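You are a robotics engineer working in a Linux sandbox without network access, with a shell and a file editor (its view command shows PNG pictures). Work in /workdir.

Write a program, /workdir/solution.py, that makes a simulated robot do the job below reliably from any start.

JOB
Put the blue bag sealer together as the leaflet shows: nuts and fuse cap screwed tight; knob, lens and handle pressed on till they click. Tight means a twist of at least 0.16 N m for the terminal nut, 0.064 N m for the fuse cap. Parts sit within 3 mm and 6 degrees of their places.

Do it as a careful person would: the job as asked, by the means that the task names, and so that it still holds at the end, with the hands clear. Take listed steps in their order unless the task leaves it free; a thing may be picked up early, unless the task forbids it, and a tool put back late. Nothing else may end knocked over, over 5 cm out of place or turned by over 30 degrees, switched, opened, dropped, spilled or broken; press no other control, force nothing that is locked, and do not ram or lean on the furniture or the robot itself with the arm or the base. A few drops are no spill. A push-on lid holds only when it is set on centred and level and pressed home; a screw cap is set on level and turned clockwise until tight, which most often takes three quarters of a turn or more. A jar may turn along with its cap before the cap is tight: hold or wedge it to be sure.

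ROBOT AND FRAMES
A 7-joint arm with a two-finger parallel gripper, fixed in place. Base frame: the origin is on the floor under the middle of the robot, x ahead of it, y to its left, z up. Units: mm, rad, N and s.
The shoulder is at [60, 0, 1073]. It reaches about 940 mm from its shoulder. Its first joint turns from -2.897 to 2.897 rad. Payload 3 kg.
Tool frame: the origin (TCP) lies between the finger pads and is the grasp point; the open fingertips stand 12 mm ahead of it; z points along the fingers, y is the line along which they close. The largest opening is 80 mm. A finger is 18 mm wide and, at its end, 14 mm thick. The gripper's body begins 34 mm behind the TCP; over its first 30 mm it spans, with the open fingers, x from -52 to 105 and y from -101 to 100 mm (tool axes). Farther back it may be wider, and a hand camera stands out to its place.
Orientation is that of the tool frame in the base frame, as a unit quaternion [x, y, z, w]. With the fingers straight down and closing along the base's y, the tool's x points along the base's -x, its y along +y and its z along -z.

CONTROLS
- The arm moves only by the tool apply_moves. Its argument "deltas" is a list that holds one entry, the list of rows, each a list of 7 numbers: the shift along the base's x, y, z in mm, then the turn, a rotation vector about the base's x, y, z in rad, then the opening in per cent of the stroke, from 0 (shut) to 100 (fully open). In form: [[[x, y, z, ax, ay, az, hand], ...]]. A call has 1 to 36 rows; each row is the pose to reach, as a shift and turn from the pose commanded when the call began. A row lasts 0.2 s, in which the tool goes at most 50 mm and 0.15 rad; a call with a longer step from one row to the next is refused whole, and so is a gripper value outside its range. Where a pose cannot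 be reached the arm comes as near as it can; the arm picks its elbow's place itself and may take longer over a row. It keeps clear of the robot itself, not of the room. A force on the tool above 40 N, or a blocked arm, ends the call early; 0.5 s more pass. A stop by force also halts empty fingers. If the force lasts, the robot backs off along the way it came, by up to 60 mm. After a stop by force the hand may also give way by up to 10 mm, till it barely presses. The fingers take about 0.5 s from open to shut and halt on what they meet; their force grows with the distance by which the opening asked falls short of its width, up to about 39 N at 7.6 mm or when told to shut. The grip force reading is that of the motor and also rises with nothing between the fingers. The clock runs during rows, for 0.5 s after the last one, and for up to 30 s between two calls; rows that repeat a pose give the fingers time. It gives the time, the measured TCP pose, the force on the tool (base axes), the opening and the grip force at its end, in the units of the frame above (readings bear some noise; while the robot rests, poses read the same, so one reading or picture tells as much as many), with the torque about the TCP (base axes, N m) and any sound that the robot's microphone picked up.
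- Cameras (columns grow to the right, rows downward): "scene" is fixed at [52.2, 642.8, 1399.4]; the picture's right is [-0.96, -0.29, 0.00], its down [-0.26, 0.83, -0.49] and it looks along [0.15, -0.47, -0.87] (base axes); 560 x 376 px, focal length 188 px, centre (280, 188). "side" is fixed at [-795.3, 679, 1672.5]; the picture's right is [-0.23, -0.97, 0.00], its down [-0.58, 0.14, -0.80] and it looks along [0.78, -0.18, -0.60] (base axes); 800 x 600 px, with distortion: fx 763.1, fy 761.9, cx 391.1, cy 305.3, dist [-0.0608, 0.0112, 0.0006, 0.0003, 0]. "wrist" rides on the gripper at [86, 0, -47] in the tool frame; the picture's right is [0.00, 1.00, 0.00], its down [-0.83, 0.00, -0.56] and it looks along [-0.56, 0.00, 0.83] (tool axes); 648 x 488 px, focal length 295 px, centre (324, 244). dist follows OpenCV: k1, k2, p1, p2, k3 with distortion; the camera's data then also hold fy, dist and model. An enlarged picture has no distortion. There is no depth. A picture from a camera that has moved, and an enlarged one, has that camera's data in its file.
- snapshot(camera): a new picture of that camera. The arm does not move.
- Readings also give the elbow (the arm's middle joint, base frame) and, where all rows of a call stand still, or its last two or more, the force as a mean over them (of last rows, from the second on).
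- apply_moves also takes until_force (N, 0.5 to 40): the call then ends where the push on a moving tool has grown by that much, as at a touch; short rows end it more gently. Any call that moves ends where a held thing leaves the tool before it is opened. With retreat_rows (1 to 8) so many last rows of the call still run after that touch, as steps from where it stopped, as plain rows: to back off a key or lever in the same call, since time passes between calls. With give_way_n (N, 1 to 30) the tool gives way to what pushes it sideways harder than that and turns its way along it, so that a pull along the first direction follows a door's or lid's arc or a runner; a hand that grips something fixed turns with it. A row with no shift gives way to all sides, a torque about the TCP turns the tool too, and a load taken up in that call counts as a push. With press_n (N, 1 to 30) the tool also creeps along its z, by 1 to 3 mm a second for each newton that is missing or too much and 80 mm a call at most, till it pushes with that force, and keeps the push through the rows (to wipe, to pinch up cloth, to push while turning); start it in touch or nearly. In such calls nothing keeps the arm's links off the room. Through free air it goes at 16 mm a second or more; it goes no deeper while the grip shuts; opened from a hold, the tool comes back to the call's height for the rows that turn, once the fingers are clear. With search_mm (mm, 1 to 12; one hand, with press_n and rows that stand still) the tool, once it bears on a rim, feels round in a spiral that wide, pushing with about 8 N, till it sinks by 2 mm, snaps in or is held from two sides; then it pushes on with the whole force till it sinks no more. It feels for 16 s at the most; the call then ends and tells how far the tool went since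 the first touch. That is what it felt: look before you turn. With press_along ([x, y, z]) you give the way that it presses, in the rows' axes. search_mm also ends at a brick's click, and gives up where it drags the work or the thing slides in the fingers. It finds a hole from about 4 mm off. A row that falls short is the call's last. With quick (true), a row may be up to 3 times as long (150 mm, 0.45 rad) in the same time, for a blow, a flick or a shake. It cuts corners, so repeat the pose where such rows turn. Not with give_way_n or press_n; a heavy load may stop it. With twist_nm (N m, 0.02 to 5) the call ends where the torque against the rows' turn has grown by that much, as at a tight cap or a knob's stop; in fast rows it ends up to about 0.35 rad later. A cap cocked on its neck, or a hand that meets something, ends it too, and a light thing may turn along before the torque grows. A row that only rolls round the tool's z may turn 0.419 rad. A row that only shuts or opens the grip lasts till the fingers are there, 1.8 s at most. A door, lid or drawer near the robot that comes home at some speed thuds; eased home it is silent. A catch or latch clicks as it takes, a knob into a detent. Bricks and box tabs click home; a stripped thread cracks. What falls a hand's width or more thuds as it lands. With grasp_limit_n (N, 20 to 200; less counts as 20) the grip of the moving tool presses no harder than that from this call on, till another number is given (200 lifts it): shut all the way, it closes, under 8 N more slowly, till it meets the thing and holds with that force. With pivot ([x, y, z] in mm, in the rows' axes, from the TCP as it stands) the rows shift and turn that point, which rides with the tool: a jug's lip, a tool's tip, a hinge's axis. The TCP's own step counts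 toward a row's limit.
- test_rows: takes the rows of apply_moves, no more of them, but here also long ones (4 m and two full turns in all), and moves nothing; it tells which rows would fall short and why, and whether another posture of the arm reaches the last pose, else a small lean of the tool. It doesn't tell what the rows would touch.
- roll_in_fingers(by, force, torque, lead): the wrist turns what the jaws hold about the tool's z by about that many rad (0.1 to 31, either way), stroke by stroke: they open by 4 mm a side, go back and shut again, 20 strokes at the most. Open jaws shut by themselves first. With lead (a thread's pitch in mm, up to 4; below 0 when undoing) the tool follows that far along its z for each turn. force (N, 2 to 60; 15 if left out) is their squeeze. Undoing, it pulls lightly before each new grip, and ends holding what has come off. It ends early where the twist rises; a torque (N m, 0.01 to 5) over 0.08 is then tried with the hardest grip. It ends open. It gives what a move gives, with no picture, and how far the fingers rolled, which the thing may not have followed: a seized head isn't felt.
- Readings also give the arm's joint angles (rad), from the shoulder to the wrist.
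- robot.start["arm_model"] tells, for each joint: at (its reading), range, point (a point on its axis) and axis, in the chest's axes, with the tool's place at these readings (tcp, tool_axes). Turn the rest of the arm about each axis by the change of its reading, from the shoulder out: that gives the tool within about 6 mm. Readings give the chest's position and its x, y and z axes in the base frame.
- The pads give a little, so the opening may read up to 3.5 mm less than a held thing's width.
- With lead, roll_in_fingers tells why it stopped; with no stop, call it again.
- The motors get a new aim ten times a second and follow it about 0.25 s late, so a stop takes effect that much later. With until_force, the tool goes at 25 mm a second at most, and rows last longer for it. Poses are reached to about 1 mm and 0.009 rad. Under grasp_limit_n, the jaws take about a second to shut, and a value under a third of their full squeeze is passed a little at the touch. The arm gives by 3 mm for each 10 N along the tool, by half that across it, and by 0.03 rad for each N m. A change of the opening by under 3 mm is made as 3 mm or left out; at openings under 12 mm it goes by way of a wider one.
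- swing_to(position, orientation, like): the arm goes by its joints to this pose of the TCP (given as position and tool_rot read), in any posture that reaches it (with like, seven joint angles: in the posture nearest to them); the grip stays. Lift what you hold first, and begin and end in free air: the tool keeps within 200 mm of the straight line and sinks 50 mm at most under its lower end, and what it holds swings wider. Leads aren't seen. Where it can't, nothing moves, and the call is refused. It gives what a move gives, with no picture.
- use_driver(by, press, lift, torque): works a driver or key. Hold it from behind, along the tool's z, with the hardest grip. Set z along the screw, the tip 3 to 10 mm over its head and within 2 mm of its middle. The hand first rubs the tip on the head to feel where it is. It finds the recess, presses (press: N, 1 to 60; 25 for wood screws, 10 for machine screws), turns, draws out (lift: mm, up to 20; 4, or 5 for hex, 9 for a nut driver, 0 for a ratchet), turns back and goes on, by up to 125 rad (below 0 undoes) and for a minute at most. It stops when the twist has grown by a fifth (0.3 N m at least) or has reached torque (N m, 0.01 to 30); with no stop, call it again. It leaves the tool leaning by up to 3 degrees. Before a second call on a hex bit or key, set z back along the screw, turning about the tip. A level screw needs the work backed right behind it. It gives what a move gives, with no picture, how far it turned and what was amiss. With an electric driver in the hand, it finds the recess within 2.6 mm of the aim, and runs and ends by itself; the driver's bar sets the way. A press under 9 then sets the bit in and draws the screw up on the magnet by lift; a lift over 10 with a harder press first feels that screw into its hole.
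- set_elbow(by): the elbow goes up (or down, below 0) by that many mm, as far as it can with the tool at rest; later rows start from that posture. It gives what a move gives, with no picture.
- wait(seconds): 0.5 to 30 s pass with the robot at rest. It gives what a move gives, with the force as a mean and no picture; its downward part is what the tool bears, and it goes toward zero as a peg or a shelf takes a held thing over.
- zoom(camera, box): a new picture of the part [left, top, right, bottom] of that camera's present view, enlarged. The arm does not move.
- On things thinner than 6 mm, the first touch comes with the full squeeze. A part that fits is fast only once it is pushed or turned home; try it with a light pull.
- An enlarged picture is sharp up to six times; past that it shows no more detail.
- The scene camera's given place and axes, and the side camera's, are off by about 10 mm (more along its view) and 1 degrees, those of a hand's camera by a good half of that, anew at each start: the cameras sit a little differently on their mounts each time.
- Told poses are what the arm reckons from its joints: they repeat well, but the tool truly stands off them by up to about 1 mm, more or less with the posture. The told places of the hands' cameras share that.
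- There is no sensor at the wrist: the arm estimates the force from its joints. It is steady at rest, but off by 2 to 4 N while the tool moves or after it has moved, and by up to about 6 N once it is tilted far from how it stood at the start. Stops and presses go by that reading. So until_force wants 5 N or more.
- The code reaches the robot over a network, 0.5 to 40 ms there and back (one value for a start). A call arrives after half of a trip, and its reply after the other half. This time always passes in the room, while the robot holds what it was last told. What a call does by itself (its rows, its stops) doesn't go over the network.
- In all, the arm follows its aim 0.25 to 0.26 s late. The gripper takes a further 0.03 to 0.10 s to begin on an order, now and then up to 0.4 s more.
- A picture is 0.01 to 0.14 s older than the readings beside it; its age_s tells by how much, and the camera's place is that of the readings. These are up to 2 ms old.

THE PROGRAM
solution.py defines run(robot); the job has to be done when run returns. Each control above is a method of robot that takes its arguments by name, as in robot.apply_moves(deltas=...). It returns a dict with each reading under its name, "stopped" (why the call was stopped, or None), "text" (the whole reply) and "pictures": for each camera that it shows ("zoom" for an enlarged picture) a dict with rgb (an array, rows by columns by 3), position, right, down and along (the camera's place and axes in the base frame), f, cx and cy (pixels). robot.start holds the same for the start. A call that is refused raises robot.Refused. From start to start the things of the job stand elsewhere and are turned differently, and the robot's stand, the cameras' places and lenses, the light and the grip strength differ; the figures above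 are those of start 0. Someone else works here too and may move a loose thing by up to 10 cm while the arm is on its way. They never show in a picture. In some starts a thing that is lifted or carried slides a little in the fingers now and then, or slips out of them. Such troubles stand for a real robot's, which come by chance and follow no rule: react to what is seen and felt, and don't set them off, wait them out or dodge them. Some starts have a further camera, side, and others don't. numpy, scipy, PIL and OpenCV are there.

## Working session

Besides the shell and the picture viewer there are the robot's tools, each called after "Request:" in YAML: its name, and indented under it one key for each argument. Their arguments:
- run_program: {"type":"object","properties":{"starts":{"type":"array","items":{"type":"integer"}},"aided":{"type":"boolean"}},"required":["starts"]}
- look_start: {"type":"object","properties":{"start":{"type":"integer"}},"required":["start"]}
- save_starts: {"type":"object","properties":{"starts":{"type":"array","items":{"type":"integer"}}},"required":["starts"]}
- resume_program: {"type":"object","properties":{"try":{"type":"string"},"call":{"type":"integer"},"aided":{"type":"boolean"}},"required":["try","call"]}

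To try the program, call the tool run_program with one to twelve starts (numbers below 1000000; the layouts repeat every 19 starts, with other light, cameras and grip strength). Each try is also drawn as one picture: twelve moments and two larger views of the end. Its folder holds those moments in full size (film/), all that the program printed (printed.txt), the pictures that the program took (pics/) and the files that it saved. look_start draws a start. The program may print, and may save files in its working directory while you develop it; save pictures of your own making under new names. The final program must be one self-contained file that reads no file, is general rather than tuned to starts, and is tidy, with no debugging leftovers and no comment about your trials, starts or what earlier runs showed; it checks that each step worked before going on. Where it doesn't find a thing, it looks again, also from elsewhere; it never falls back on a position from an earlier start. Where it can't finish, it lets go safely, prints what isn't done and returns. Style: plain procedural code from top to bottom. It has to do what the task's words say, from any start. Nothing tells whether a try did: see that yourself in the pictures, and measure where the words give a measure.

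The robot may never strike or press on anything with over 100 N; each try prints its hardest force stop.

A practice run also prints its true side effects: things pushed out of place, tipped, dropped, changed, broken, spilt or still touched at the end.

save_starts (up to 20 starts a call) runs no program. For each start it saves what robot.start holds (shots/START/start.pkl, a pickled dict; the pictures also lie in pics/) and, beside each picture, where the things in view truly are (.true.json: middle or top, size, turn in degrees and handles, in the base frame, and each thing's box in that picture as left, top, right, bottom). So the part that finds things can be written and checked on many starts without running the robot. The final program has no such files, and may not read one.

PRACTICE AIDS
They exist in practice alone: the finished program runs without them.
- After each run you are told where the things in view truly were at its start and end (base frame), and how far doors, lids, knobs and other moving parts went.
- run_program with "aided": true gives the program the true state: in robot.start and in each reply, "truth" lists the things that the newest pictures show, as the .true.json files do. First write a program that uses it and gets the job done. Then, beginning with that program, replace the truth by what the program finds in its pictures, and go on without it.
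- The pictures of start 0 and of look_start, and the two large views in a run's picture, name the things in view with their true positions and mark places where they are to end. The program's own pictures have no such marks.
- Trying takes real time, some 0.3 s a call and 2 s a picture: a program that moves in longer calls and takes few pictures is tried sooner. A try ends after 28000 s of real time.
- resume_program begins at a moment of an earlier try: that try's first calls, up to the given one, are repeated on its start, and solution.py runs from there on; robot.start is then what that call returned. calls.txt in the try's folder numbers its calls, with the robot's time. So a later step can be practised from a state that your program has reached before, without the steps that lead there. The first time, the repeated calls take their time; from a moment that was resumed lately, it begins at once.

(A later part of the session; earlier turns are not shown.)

Request:
resume_program:
  try: "008_start0"
  call: 119
  aided: true

```text
start 0: the program ran to its end; ended at 571 s after 186 calls; force stops 0; side effects: none; picture: runs/010_start0/film.png
truly, at the start (base frame, mm): blue sealer case middle [415.0, 491.0, 757.0], turned -47.0 degrees; insulating bar middle [45.0, 660.0, 718.0], turned -46.0 degrees; heating element middle [75.0, 689.0, 715.0], turned -46.0 degrees; clamp rail middle [139.0, 750.0, 718.0], turned -46.0 degrees; clamp rail middle [168.0, 778.0, 718.0], turned -46.0 degrees; strip cover middle [107.0, 720.0, 719.0], turned -46.0 degrees; ceramic fuse middle [584.0, 143.0, 722.0], turned -45.0 degrees; blue pressure arm middle [281.0, 419.0, 724.0], turned -58.0 degrees; hinge pin middle [672.0, 231.0, 720.0], turned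 -45.0 degrees; terminal nut middle [575.0, 211.0, 712.0], turned 85.0 degrees; terminal nut middle [544.0, 160.0, 712.0], turned -108.0 degrees; fuse cap middle [672.0, 279.0, 719.0], turned -53.0 degrees; timer knob middle [489.0, 176.0, 715.0], turned -154.0 degrees; lamp lens middle [502.0, 239.0, 713.0], turned 150.0 degrees; arm handle middle [605.0, 308.0, 716.0], turned -45.0 degrees; knob tray middle [591.0, 235.0, 712.0], turned -45.0 degrees
truly, at the end (base frame, mm): blue sealer case middle [413.0, 494.0, 757.0], turned -47.0 degrees; insulating bar middle [446.0, 477.0, 766.0], turned -47.0 degrees; heating element middle [446.0, 477.0, 771.0], turned -47.0 degrees; clamp rail middle [430.0, 462.0, 766.0], turned -47.0 degrees; clamp rail middle [462.0, 491.0, 766.0], turned -47.0 degrees; strip cover middle [447.0, 478.0, 768.0], turned -47.0 degrees; ceramic fuse middle [346.0, 514.0, 778.0], turned -62.0 degrees; blue pressure arm middle [281.0, 419.0, 724.0], turned -58.0 degrees; hinge pin middle [653.0, 248.0, 721.0], turned -51.0 degrees; terminal nut middle [640.0, 302.0, 712.0], turned 164.0 degrees; terminal nut middle [371.0, 558.0, 778.0], turned -122.0 degrees; fuse cap middle [346.0, 514.0, 784.0], turned 3.0 degrees; timer knob middle [445.0, 208.0, 715.0], turned -162.0 degrees; lamp lens middle [561.0, 335.0, 713.0], turned 150.0 degrees; arm handle middle [599.0, 338.0, 716.0], turned -54.0 degrees; knob tray middle [555.0, 250.0, 712.0], turned -54.0 degrees
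171.54   12.77] yaw -115 tilt 1 [ 5. 22.] {}
  #151 apply {'press_n': 25} [ 34.64 -36.65  85.22] F [-5.4, -8.1, 25.3] M [0.13, -0.11, 0.26] w 0.0 | 
   TRUE timer knob [ 231.8  -171.54   12.77] yaw -115 tilt 1 [ 5. 22.] {}
  #153 apply {'press_n': 30} [ 34.64 -36.65  85.22] F [-6.6, -9.4, 30.0] M [0.09, -0.09, 0.24] w 0.0 | 
   TRUE timer knob [ 231.8  -171.54   12.77] yaw -115 tilt 1 [ 5. 22.] {}
case 0.69 [-0.11 -0.36 -0.08] [ 0.  0. -1.]
  result 0.16 [  2.72   2.94 -11.26] [-0.  0.  0.]
   TRUE timer knob [ 232.   -171.05   12.88] yaw -115 tilt 1 [ 5. 22.] {}
## lamp lens
  gripped False 79.9
   held#163 lens 0.23 [2.4  0.71 0.  ] [ 0.  1. -0.] case 0.74 [ 0.47 -0.05 -0.27] [ 0. -0. -1.]
     corr err [ 0.14 -0.2  -0.4 ] [ 3. -3.  2.]
   held#165 lens 0.21 [ 1.88 -1.76 -0.61] [1. 0. 0.] case 0.73 [-0.41 -0.02  0.26] [ 0. -0.  1.]
     corr err [-0.23  0.33 -0.42] [ 2.  4. -6.]
   held#167 lens 0.15 [ 2.06  0.06 -0.32] [-0.  0. -0.] case 0.69 [-0.31  0.17  0.08] [ 0. -0. -0.]
     corr err [-0.2  -0.07  0.68] [-4. -8.  5.]
   held#169 lens 0.20 [ 1.9  -0.95 -0.49] [ 0. -0.  0.] case 0.72 [ 0.44 -0.25 -0.08] [ 0. -0.  0.]
     corr err [ 0.19 -0.28  0.05] [-0.  4.  2.]
   TRUE lamp lens [217.15   0.43  10.86] yaw 197 tilt 0 [ 4. 19.] {}
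  #171 apply {'until_force': 6} [108.36 -31.26  81.54] F [-1.0, -1.7, 1.6] M [0.29, -0.12, 0.37] w 79.9 | 
   TRUE lamp lens [217.15   0.43  10.86] yaw 197 tilt 0 [ 4. 19.] {}
  #173 apply {'press_n': 10} [108.37 -31.54  72.34] F [-1.5, -0.4, 3.9] M [0.26, -0.15, 0.25] w 79.9 | 
   TRUE lamp lens [217.15   0.43  10.86] yaw 197 tilt 0 [ 4. 19.] {}
  #175 apply {'press_n': 15} [108.34 -30.83  72.24] F [-2.4, -0.2, 12.4] M [0.22, -0.25, 0.25] w 79.9 | 
   TRUE lamp lens [217.15   0.43  10.86] yaw 197 tilt 0 [ 4. 19.] {}
  #177 apply {'press_n': 20} [108.49 -30.97  72.24] F [-5.5, -2.7, 21.9] M [0.17, -0.17, 0.24] w 79.9 | 
   TRUE lamp lens [217.15   0.43  10.86] yaw 197 tilt 0 [ 4. 19.] {}
  #179 apply {'press_n': 25} [108.49 -30.97  72.24] F [-6.2, -3.4, 24.2] M [0.16, -0.17, 0.24] w 79.9 | 
   TRUE lamp lens [217.15   0.43  10.86] yaw 197 tilt 0 [ 4. 19.] {}
  #181 apply {'press_n': 30} [108.49 -30.97  72.24] F [-8.1, -5.6, 31.3] M [0.15, -0.11, 0.23] w 79.9 | 
   TRUE lamp lens [217.15   0.43  10.86] yaw 197 tilt 0 [ 4. 19.] {}
case 0.70 [-0.22  0.27 -0.22] [ 0. -0. -0.]
  result 0.03 [-0.27 -2.16 -8.55] [ 0. -0. -0.]
   TRUE lamp lens [217.38   0.2   11.04] yaw 197 tilt 0 [ 4. 19.] {}
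== state 11 after call 186 t 570.7
```

```bash
cd /workdir && cat runs/010_start0/printed.txt | grep -v "held#\|corr err\|\[-37.*yaw" | cut -c1-330; grep "corr err" runs/010_start0/printed.txt | head -12
```

```text
## strip cover
  #6 apply {'until_force': 8.0} [-347.3   -68.38   26.17] F [0.1, -0.5, 1.1] M [0.35, -0.28, 0.13] w 38.9 | 
  #7 apply {'until_force': 8.0} [-348.76  -69.08   26.17] F [0.0, -1.4, 0.5] M [0.48, -0.23, 0.18] w 38.9 | 
  gripped True 27.7
   TRUE strip cover [35.53 12.26 79.04] yaw 0 tilt 0 [74. 84.] {}
  #19 apply {'until_force': 8.0} [64.54 12.46 74.51] F [0.2, 0.2, 2.5] M [0.24, 0.06, 0.2] w 27.7 | 
case 0.75 [ 0.07 -0.3   0.17] [ 0.  0. -0.]
  result 0.80 [-0.37  0.84  1.05] [-0.  0.  5.]
   TRUE strip cover [35.45 12.56 65.87] yaw 0 tilt 0 [61. 71.] {}
## back clamp rail
  #30 apply {'until_force': 8.0} [-346.13   14.72   28.15] F [-0.3, 0.1, 3.5] M [0.19, -0.24, 0.11] w 22.8 | 
  #31 apply {'until_force': 8.0} [-347.38   14.25   28.15] F [0.8, -0.7, 2.8] M [0.39, -0.14, -0.05] w 22.8 | 
  gripped True 11.9
   TRUE clamp rail [36.87 33.18 82.04] yaw 0 tilt 0 [77. 86.] {}
  #43 apply {'until_force': 8.0} [64.94 33.84 84.82] F [-0.5, -0.7, 0.2] M [0.35, -0.25, 0.08] w 11.9 | stopped in row 5: the force on the tool changed by as much as was asked; the commanded pose now lies on the row's line, as far along as the tool got
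case 0.73 [0.12 0.25 0.17] [ 0.  0. -0.]
  result 0.91 [ 0.46  0.58 -0.24] [-0.  0. -1.]
   TRUE clamp rail [35.98 33.63 63.88] yaw 0 tilt 0 [60. 69.] {}
## front clamp rail
  #54 apply {'until_force': 8.0} [-345.79  -26.41   28.41] F [0.0, -1.4, 2.4] M [0.3, -0.34, 0.2] w 22.4 | 
  #55 apply {'until_force': 8.0} [-345.25  -25.68   28.61] F [-0.9, -2.3, 2.0] M [0.34, -0.27, 0.26] w 22.4 | 
  gripped True 11.9
   TRUE clamp rail [ 36.43 -10.21  81.96] yaw 0 tilt 0 [77. 87.] {}
   TRUE clamp rail [36.05 33.65 63.96] yaw 0 tilt 0 [60. 69.] {}
  #67 apply {'until_force': 8.0} [65.72 -9.87 83.04] F [-0.7, 0.7, 2.0] M [0.13, -0.22, 0.24] w 11.9 | 
case 0.71 [ 0.16 -0.16  0.08] [ 0.  0. -0.]
  result 0.92 [ 0.36 -0.07 -0.43] [-0.  0.  1.]
   TRUE clamp rail [35.52 -9.36 63.88] yaw 0 tilt 0 [60. 69.] {}
   TRUE clamp rail [35.87 33.83 63.87] yaw 0 tilt 0 [60. 69.] {}
== state 7 after call 72 t 392.8
## fuse
  #78 apply {'until_force': 8.0} [ 374.08 -113.06   36.11] F [-1.0, 0.3, 2.6] M [0.13, -0.17, 0.26] w 16.5 | 
  #79 apply {'until_force': 8.0} [ 374.15 -113.13   36.11] F [-1.1, -0.3, 2.2] M [0.22, -0.22, 0.22] w 16.5 | 
  gripped True 5.0
   TRUE ceramic fuse [-60.25 -36.79  98.06] yaw -15 tilt 1 [ 82. 114.] {}
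  #91 apply {'until_force': 6} [-59.56 -36.62  92.46] F [-1.8, -0.7, 0.9] M [0.36, -0.31, 0.33] w 5.0 | stopped in row 13: the force on the tool changed by as much as was asked; the commanded pose now lies on the row's line, as far along as the tool got
   TRUE ceramic fuse [-60.27 -36.78  76.06] yaw -15 tilt 1 [60. 92.] {}
case 0.63 [-0.04 -0.14 -0.09] [-0.  0. -0.]
  result 0.51 [-0.06 -0.02 -0.4 ] [ 0. -0.  0.]
   TRUE ceramic fuse [-60.23 -36.65  76.14] yaw -15 tilt 0 [60. 92.] {}
== state 8 after call 96 t 420.6
## fuse cap
  #102 apply {'until_force': 8.0} [333.64  44.91  27.35] F [-1.3, -1.3, 2.0] M [0.41, -0.14, 0.2] w 33.0 | 
  #103 apply {'until_force': 8.0} [333.57  44.98  27.55] F [-1.1, -1.2, 2.1] M [0.4, -0.13, 0.21] w 33.0 | 
  gripped True 22.1
   TRUE fuse cap [-59.6  -36.22 111.1 ] yaw 43 tilt 0 [ 98. 125.] {}
  #115 apply {'until_force': 6} [-59.67 -36.42  94.8 ] F [-0.8, 0.7, 1.6] M [0.19, -0.2, 0.31] w 22.1 | stopped in row 15: the force on the tool changed by as much as was asked; the commanded pose now lies on the row's line, as far along as the tool got
cap -4.0 71.0 heading 42.7 grip 38.7 22.1 Mz 0.31
   TRUE ceramic fuse [-59.56 -37.6   76.1 ] yaw -15 tilt 0 [60. 92.] {}
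   TRUE fuse cap [-60.29 -36.93  85.1 ] yaw 43 tilt 0 [71. 99.] {}
== state 8b after call 116 t 444.6
  #117 roll_ {'by': 10, 'force': 15, 'torque': 0.1, 'lead': 1.5} [-59.87 -36.78  93.7 ] F [-1.1, 0.2, 1.6] M [0.07, -0.28, 0.03] w 35.0 | fingers rolled: 10.001 strokes: 5
cap 147.0 69.0 heading 9.3 grip 0.1 35.0 Mz 0.03
  #119 roll_ {'by': 10, 'force': 15, 'torque': 0.1, 'lead': 1.5} [-59.79 -36.85  93.9 ] F [-1.1, 0.2, -0.8] M [0.18, -0.32, 0.08] w 35.3 | fingers rolled: 2.426 strokes: 3 stopped: the twist at the wrist rose to the torque asked for
cap 3.0 69.0 heading 97.1 grip 0.1 35.3 Mz 0.08
case 0.65 [-0.61 -0.55  0.14] [-0. -0.  1.]
  result 0.76 [-0.38  0.35  8.15] [ 0.  0. -0.]
   TRUE fuse cap [-59.73 -36.31  81.97] yaw 50 tilt 0 [69. 96.] {}
== state 9 after call 124 t 509.7
## timer knob
  #130 apply {'until_force': 8.0} [ 285.18 -159.84   25.27] F [-1.8, -1.4, 2.7] M [0.32, -0.23, 0.22] w 35.3 | stopped in row 7: the force on the tool changed by as much as was asked; the commanded pose now lies on the row's line, as far along as the tool got
  #131 apply {'until_force': 8.0} [ 285.31 -159.41   25.07] F [-3.7, -2.0, 7.4] M [0.22, -0.26, 0.12] w 35.0 | 
  gripped True 23.8
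  #134 apply {} [ 169.31 -102.06  159.59] F [0.8, -0.7, -0.4] M [0.32, -0.01, 0.04] w 0.0 | heard: thud stopped in row 8: the held thing left the tool; the commanded pose is now the measured one
   TRUE timer knob [ 231.8  -171.54   12.77] yaw -115 tilt 1 [ 5. 22.] {}
  #143 apply {'until_force': 6} [ 34.65 -36.93  85.32] F [-1.3, -0.8, 1.4] M [0.21, -0.14, 0.26] w 0.0 | stopped in row 8: the force on the tool changed by as much as was asked; the commanded pose now lies on the row's line, as far along as the tool got
   TRUE timer knob [ 231.8  -171.54   12.77] yaw -115 tilt 1 [ 5. 22.] {}
  #145 apply {'press_n': 10} [ 34.64 -36.79  85.22] F [-3.5, -3.6, 10.4] M [0.17, -0.1, 0.27] w 0.0 | 
   TRUE timer knob [ 231.8  -171.54   12.77] yaw -115 tilt 1 [ 5. 22.] {}
  #147 apply {'press_n': 15} [ 34.64 -36.65  85.22] F [-4.8, -5.0, 14.7] M [0.15, -0.1, 0.26] w 0.0 | 
   TRUE timer knob [ 231.8  -171.54   12.77] yaw -115 tilt 1 [ 5. 22.] {}
  #149 apply {'press_n': 20} [ 34.57 -36.72  85.22] F [-3.8, -5.6, 18.4] M [0.14, -0.11, 0.27] w 0.0 | 
   TRUE timer knob [ 231.8  -171.54   12.77] yaw -115 tilt 1 [ 5. 22.] {}
  #151 apply {'press_n': 25} [ 34.64 -36.65  85.22] F [-5.4, -8.1, 25.3] M [0.13, -0.11, 0.26] w 0.0 | 
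   TRUE timer knob [ 231.8  -171.54   12.77] yaw -115 tilt 1 [ 5. 22.] {}
  #153 apply {'press_n': 30} [ 34.64 -36.65  85.22] F [-6.6, -9.4, 30.0] M [0.09, -0.09, 0.24] w 0.0 | 
   TRUE timer knob [ 231.8  -171.54   12.77] yaw -115 tilt 1 [ 5. 22.] {}
case 0.69 [-0.11 -0.36 -0.08] [ 0.  0. -1.]
  result 0.16 [  2.72   2.94 -11.26] [-0.  0.  0.]
   TRUE timer knob [ 232.   -171.05   12.88] yaw -115 tilt 1 [ 5. 22.] {}
## lamp lens
  gripped False 79.9
   TRUE lamp lens [217.15   0.43  10.86] yaw 197 tilt 0 [ 4. 19.] {}
  #171 apply {'until_force': 6} [108.36 -31.26  81.54] F [-1.0, -1.7, 1.6] M [0.29, -0.12, 0.37] w 79.9 | 
   TRUE lamp lens [217.15   0.43  10.86] yaw 197 tilt 0 [ 4. 19.] {}
  #173 apply {'press_n': 10} [108.37 -31.54  72.34] F [-1.5, -0.4, 3.9] M [0.26, -0.15, 0.25] w 79.9 | 
   TRUE lamp lens [217.15   0.43  10.86] yaw 197 tilt 0 [ 4. 19.] {}
  #175 apply {'press_n': 15} [108.34 -30.83  72.24] F [-2.4, -0.2, 12.4] M [0.22, -0.25, 0.25] w 79.9 | 
   TRUE lamp lens [217.15   0.43  10.86] yaw 197 tilt 0 [ 4. 19.] {}
  #177 apply {'press_n': 20} [108.49 -30.97  72.24] F [-5.5, -2.7, 21.9] M [0.17, -0.17, 0.24] w 79.9 | 
   TRUE lamp lens [217.15   0.43  10.86] yaw 197 tilt 0 [ 4. 19.] {}
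  #179 apply {'press_n': 25} [108.49 -30.97  72.24] F [-6.2, -3.4, 24.2] M [0.16, -0.17, 0.24] w 79.9 | 
   TRUE lamp lens [217.15   0.43  10.86] yaw 197 tilt 0 [ 4. 19.] {}
  #181 apply {'press_n': 30} [108.49 -30.97  72.24] F [-8.1, -5.6, 31.3] M [0.15, -0.11, 0.23] w 79.9 | 
   TRUE lamp lens [217.15   0.43  10.86] yaw 197 tilt 0 [ 4. 19.] {}
case 0.70 [-0.22  0.27 -0.22] [ 0. -0. -0.]
  result 0.03 [-0.27 -2.16 -8.55] [ 0. -0. -0.]
   TRUE lamp lens [217.38   0.2   11.04] yaw 197 tilt 0 [ 4. 19.] {}
== state 11 after call 186 t 570.7
     corr err [ 0.1   0.39 -0.2 ] [-1.  0.  2.]
     corr err [ 0.13  0.28 -0.37] [-2.  1.  1.]
     corr err [0.13 0.53 0.68] [-2.  0.  2.]
     corr err [-0.14 -0.8   0.12] [ 5. -3. -3.]
     corr err [ 0.29  0.25 -0.13] [ 3.  2. -0.]
     corr err [ 0.01 -0.28  0.19] [2. 2. 1.]
     corr err [-0.13 -0.28  0.2 ] [-5. -1. -1.]
     corr err [ 0.65  0.37 -0.55] [ 3. -4. -2.]
     corr err [-0.43  0.28 -0.05] [-0. -4. -1.]
     corr err [-0.18  0.3  -0.36] [-1. -3. -1.]
     corr err [ 0.44 -0.81  1.05] [ 7.  1. -0.]
     corr err [ 0.15  0.34 -0.69] [-2. -2. -0.]
```

```bash
cd /workdir && ls && cat build.sh && wc -l src/*.py dev/*.py && cat src/10_geometry.py src/20_edges.py
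```

```text
__pycache__
ba.pkl
ba.py
build.sh
dev
devfit.py
devlib.py
m_case.py
m_fing.py
m_fing2.py
m_parts.py
meas.py
mont.py
pics
prep.py
py
runs
scratch
shots
solution.py
src
start0
summ.py
summ2.py
t_cal.py
t_find.py
truthlib.py
#!/bin/bash
# usage: build.sh [dev files]  -> solution.py
cd /workdir; cat $(ls src/*.py | sort) "$@" > solution.py; python3 -m py_compile solution.py
   42 src/10_geometry.py
  250 src/20_edges.py
  147 src/30_shapes.py
  107 src/32_calib.py
  105 src/34_finding.py
  146 src/40_robot.py
   86 src/50_survey.py
  145 src/60_fetch.py
   32 src/80_main.py
   61 dev/common.py
   33 dev/exp1.py
   16 dev/exp2.py
   41 dev/exp3.py
   23 dev/survey.py
 1234 total
import cv2
import numpy as np
from scipy.optimize import least_squares
from scipy.spatial.transform import Rotation


# ---------------------------------------------------------------- poses (4 x 4 matrices, mm and rad)

def pose(shift=(0, 0, 0), turn=(0, 0, 0)):
    T = np.eye(4)
    T[:3, :3] = Rotation.from_rotvec(turn).as_matrix()
    T[:3, 3] = shift
    return T


def level_pose(place, yaw):
    return pose(place, (0, 0, yaw))


def inverse(T):
    return np.linalg.inv(T)


def apply(T, points):
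    return np.asarray(points, float) @ T[:3, :3].T + T[:3, 3]


def yaw_of(T):
    return np.arctan2(T[1, 0], T[0, 0])


def turn_of(T):
    return Rotation.from_matrix(T[:3, :3]).as_rotvec()


def wrap(angle):
    return (angle + np.pi) % (2 * np.pi) - np.pi


def unit(vectors):
    return vectors / np.maximum(np.linalg.norm(vectors, axis=-1, keepdims=True), 1e-9)


# ---------------------------------------------------------------- outlines of shapes
# A shape is a list of edges ("line", "ring", "flank") and of solids that hide edges ("box", "rod").

def line(a, b):
    return [("line", np.array(a, float), np.array(b, float))]


def ring(centre, radius, axis=2):
    return [("ring", np.array(centre, float), radius, axis)]


def solid_box(low, high):
    return [("box", np.array(low, float), np.array(high, float))]


def solid_rod(foot, radius, length, axis=2):
    return [("rod", np.array(foot, float), radius, length, axis)]


def flank(foot, radius, length, axis=2):
    foot = np.array(foot, float)
    return [("flank", foot, foot + length * np.eye(3)[axis], radius)]


def rod(foot, radius, length, axis=2, bevel=(0, 0)):
    """A cylinder whose top is bevelled by (width, height)."""
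    top = np.array(foot, float) + length * np.eye(3)[axis]
    shape = flank(foot, radius, length - bevel[1], axis) + solid_rod(foot, radius, length - bevel[1], axis)
    shape += ring(foot, radius, axis) + ring(top - bevel[1] * np.eye(3)[axis], radius, axis)
    if bevel[1]:
        shape += ring(top, radius - bevel[0], axis) + solid_rod(foot, radius - bevel[0], length, axis)
    return shape


def block(low, high, fillet=0.0):
    """A box, with sharp or rounded edges."""
    low, high = np.array(low, float) + fillet, np.array(high, float) - fillet
    shape = [] if fillet else solid_box(low, high)
    for axis in range(3):
        if fillet:
            shape += solid_box(low - fillet * np.eye(3)[axis], high + fillet * np.eye(3)[axis])
        for first in (low, high):
            for second in (low, high):
                a = low.copy()
                a[(axis + 1) % 3], a[(axis + 2) % 3] = first[(axis + 1) % 3], second[(axis + 2) % 3]
                length = high[axis] - low[axis]
                shape += flank(a, fillet, length, axis) if fillet else line(a, a + length * np.eye(3)[axis])
    return shape


def outline(shape, eye, step):
    """Points on the edges as seen from the eye, their directions and the number of their edge."""
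    points, ways, owners = [], [], []
    for number, (kind, start, *rest) in enumerate(shape):
        if kind == "ring":
            radius, axis = rest
            count = max(12, int(2 * np.pi * radius / step))
            angle = (np.arange(count) + 0.5) * 2 * np.pi / count
            a, b = np.eye(3)[(axis + 1) % 3], np.eye(3)[(axis + 2) % 3]
            P = start + radius * (np.outer(np.cos(angle), a) + np.outer(np.sin(angle), b))
            D = np.outer(-np.sin(angle), a) + np.outer(np.cos(angle), b)
        elif kind in ("line", "flank"):
            span = rest[0] - start
            count = int(np.clip(np.linalg.norm(span) / step, 2, 50))
            P = start + np.outer((np.arange(count) + 0.5) / count, span)
            way = unit(span)
            if kind == "flank":
                toward = eye - start - way * ((eye - start) @ way)
                sine = min(rest[1] / np.linalg.norm(toward), 0.99)
                ahead, aside = unit(toward) * sine, np.cross(way, unit(toward)) * np.sqrt(1 - sine ** 2)
                P = np.vstack([P + rest[1] * (ahead + aside), P + rest[1] * (ahead - aside)])
            D = np.tile(way, (len(P), 1))
        else:
            continue
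        points.append(P)
        ways.append(D)
        owners.append(np.full(len(P), number))
    return np.vstack(points), np.vstack(ways), np.concatenate(owners)


def hidden(shape, points, eye, margin):
    """Which points have a solid of the shape, grown by the margin, between them and the eye."""
    rays = eye - points
    rays = np.where(np.abs(rays) < 1e-9, 1e-9, rays)
    covered = np.zeros(len(points), bool)
    for kind, start, *rest in shape:
        if kind == "box":
            a, b = (start - margin - points) / rays, (rest[0] + margin - points) / rays
            near, far = np.minimum(a, b).max(axis=1), np.maximum(a, b).min(axis=1)
        elif kind == "rod":
            radius, length, axis = rest
            across = [(axis + 1) % 3, (axis + 2) % 3]
            offset, ray = (points - start)[:, across], rays[:, across]
            square, mixed = (ray ** 2).sum(axis=1), (offset * ray).sum(axis=1)
            root = np.sqrt(np.maximum(mixed ** 2 - square * ((offset ** 2).sum(axis=1) - (radius + margin) ** 2), 0))
            a = (start[axis] - margin - points[:, axis]) / rays[:, axis]
            b = (start[axis] + length + margin - points[:, axis]) / rays[:, axis]
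            near = np.maximum((-mixed - root) / square, np.minimum(a, b))
            far = np.minimum((-mixed + root) / square, np.maximum(a, b))
        else:
            continue
        covered |= (far > np.maximum(near, 0)) & (near < 1)
    return covered


# ---------------------------------------------------------------- fitting a shape to pictures
# A view holds a picture ("rgb", with "tones" for edges and "colours"), its lens ("f", "centre"), the camera's
# pose ("camera") and the shapes that may stand in the way ("screens": pairs of shape and pose).

def tones_of(rgb):
    red, green, blue = cv2.split(cv2.GaussianBlur(rgb.astype(np.float32), (0, 0), 0.8))
    return cv2.merge([(red + 2 * green + blue) / 4, 0.8 * (red - green), 0.7 * (blue - green)])


def colours_of(rgb):
    red, green, blue = cv2.split(np.log(cv2.GaussianBlur(rgb.astype(np.float32), (0, 0), 1.0) + 4))
    colours = cv2.merge([green, red - green, blue - green])
    tint = np.linalg.norm(colours[::4, ::4, 1:], axis=2)
    return colours - np.median(colours[::4, ::4][tint <= max(0.3, np.percentile(tint, 10))], axis=0)


def project(view, points):
    local = apply(inverse(view["camera"]), points)
    depth = np.maximum(local[..., 2:], 1.0)
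    return local[..., :2] / depth * view["f"] + view["centre"]


def in_picture(view, pixels, border=4):
    height, width = view["rgb"].shape[:2]
    return ((pixels > border) & (pixels < (width - 1 - border, height - 1 - border))).all(axis=-1)


def sample(image, pixels):
    pixels = np.asarray(pixels, np.float32)
    values = cv2.remap(image, pixels.reshape(len(pixels), -1, 2), None, cv2.INTER_LINEAR,
                       borderMode=cv2.BORDER_REPLICATE)
    return values.reshape(pixels.shape[:-1] + image.shape[2:])


def seen_edges(view, shape, T, step, screens=()):
    """The shape's visible edge points (in its own frame), their pixels, and the edges' normals there."""
    eye = view["camera"][:3, 3]
    own_eye = apply(inverse(T), eye)
    points, ways, owners = outline(shape, own_eye, step)
    placed = apply(T, points)
    pixels = project(view, placed)
    along = project(view, apply(T, points + 0.1 * ways)) - pixels
    scale = view["f"] / np.linalg.norm(placed - eye, axis=1)
    keep = in_picture(view, pixels) & (np.linalg.norm(along, axis=1) > 0.02 * scale)
    keep &= ~hidden(shape, points, own_eye, -0.12)
    for other, place in list(view["screens"]) + list(screens):
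        back = inverse(place)
        keep &= ~hidden(other, apply(back, placed), apply(back, eye), 0.0)
    along = unit(along[keep])
    return {"view": view, "points": points[keep], "pixels": pixels[keep], "owners": owners[keep],
            "normals": np.c_[-along[:, 1], along[:, 0]], "scale": scale[keep]}


def contrast_across(edges, reach):
    """The picture's contrast at whole-pixel offsets of -reach to reach across each edge point."""
    normals = edges["normals"][:, None, None, :]
    offsets = np.arange(-reach - 1, reach + 2)[None, :, None, None]
    sideways = np.array([-2.0, -1.0, 0.0, 1.0, 2.0])[None, None, :, None] * normals[..., ::-1] * (1, -1)
    profile = sample(edges["view"]["tones"], edges["pixels"][:, None, None, :] + offsets * normals + sideways)
    profile = profile.mean(axis=2)
    return np.linalg.norm(profile[:, 2:] - profile[:, :-2], axis=2) / 2


def edge_candidates(edges, reach):
    """The three most marked edges across each point: their offsets in pixels and their weights."""
    contrast = contrast_across(edges, reach + 1)
    before, middle, after = contrast[:, :-2], contrast[:, 1:-1], contrast[:, 2:]
    floor = np.maximum(1.5, 0.2 * middle.max(axis=1, keepdims=True))
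    strength = np.where((middle >= before) & (middle > after) & (middle > floor), middle, 0)
    offsets = np.arange(-reach, reach + 1) + 0.5 * (after - before) / np.maximum(2 * middle - before - after, 1e-6)
    best = np.argsort(-strength, axis=1)[:, :3]
    strength = np.take_along_axis(strength, best, axis=1)
    return np.take_along_axis(offsets, best, axis=1), strength ** 2 / (strength ** 2 + 16.0)


def edge_motion(edges, T):
    """Pixels that each edge point moves across its edge per mm and rad of the shape's own motion."""
    motion = []
    for change in np.diag([0.1, 0.1, 0.1, 1e-3, 1e-3, 1e-3]):
        moved = project(edges["view"], apply(T @ pose(change[:3], change[3:]), edges["points"]))
        motion.append(((moved - edges["pixels"]) * edges["normals"]).sum(axis=1) / change.sum())
    return np.array(motion).T


def fit(shape, start, views, freedom, reach=2.0, step=1.5, screens=()):
    """Moves the shape onto the edges in the views. Freedom is the expected error of the start pose
    along and about the shape's own axes, reach the distance in mm over which edges attract it.
    Returns the pose and the share of the outline that lies on an edge."""
    T, share = start, 0.0
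    stiffness = 1 / np.maximum(np.array(freedom, float), 1e-6) ** 2
    for width in np.geomspace(reach, 0.25, 5):
        found = []
        for view in views:
            edges = seen_edges(view, shape, T, step, screens)
            if len(edges["points"]):
                spread = np.maximum(width * edges["scale"], 1.0)
                found.append((*edge_candidates(edges, int(1.5 * np.median(spread)) + 2), edge_motion(edges, T),
                              spread, np.hypot(0.6, 0.15 * edges["scale"])))
        if not found:
            return start, 0.0
        offsets, strength, motion, spread, noise = (np.concatenate(part) for part in zip(*found))
        gone = inverse(start) @ T
        gone, change = np.r_[gone[:3, 3], turn_of(gone)], np.zeros(6)
        for _ in range(6):
            gap = offsets - (motion @ change)[:, None]
            weight = strength * np.exp(-(gap / spread[:, None]) ** 2)
            weight /= (weight.sum(axis=1, keepdims=True) + 0.2) * (4 * noise[:, None] ** 2)
            change = np.linalg.solve(motion.T @ (motion * weight.sum(axis=1)[:, None]) + np.diag(stiffness),
                                     motion.T @ (weight * offsets).sum(axis=1) - stiffness * gone)
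        T = T @ pose(change[:3], change[3:])
        share = float(np.mean((strength * (np.abs(gap) < 1.5 * noise[:, None])).max(axis=1)))
    return T, share


def edge_field(tones, spread):
    """How clearly edges run, and which way (as a doubled angle), within about so many pixels of each pixel."""
    tones = cv2.GaussianBlur(tones, (0, 0), 0.5 + 0.25 * spread)
    dx, dy = (cv2.Sobel(tones, cv2.CV_32F, *order, scale=(1 + 0.4 * spread) / 8) for order in ((1, 0), (0, 1)))
    xx, yy, xy = (cv2.GaussianBlur(product.sum(axis=2), (0, 0), 0.6 * spread) for product in (dx * dx, dy * dy, dx * dy))
    return np.dstack([xx - yy, 2 * xy]) / (xx + yy + 12.0)[..., None]


def scan(shape, start, views, span, cell, turns=((0, 0, 0),), screens=()):
    """Tries the shape on a grid of shifts up to span along its own axes, for each turn; returns the best pose."""
    axes = [np.arange(-np.ceil(half / cell), np.ceil(half / cell) + 1) * cell for half in span]
    shifts = np.array(np.meshgrid(*axes)).reshape(3, -1).T @ start[:3, :3].T
    fields, best = {}, (-np.inf, start)
    for turn in turns:
        T, score = start @ pose(turn=turn), np.zeros(len(shifts))
        for number, view in enumerate(views):
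            edges = seen_edges(view, shape, T, 1.5, screens)
            if len(edges["points"]) < 8:
                continue
            if number not in fields:
                fields[number] = edge_field(view["tones"], max(1.0, 0.6 * cell * np.median(edges["scale"])))
            some = slice(None, None, 1 + len(edges["points"]) // 250)
            across, along = edges["normals"][some].T
            pixels = project(view, apply(T, edges["points"][some])[:, None] + shifts)
            field = sample(fields[number], pixels) * in_picture(view, pixels)[..., None]
            score += (field[..., 0].T @ (across ** 2 - along ** 2) + field[..., 1].T @ (2 * across * along)) / len(across)
        if score.max() > best[0]:
            best = (score.max(), pose(shifts[score.argmax()]) @ T)
    return best[1]
```

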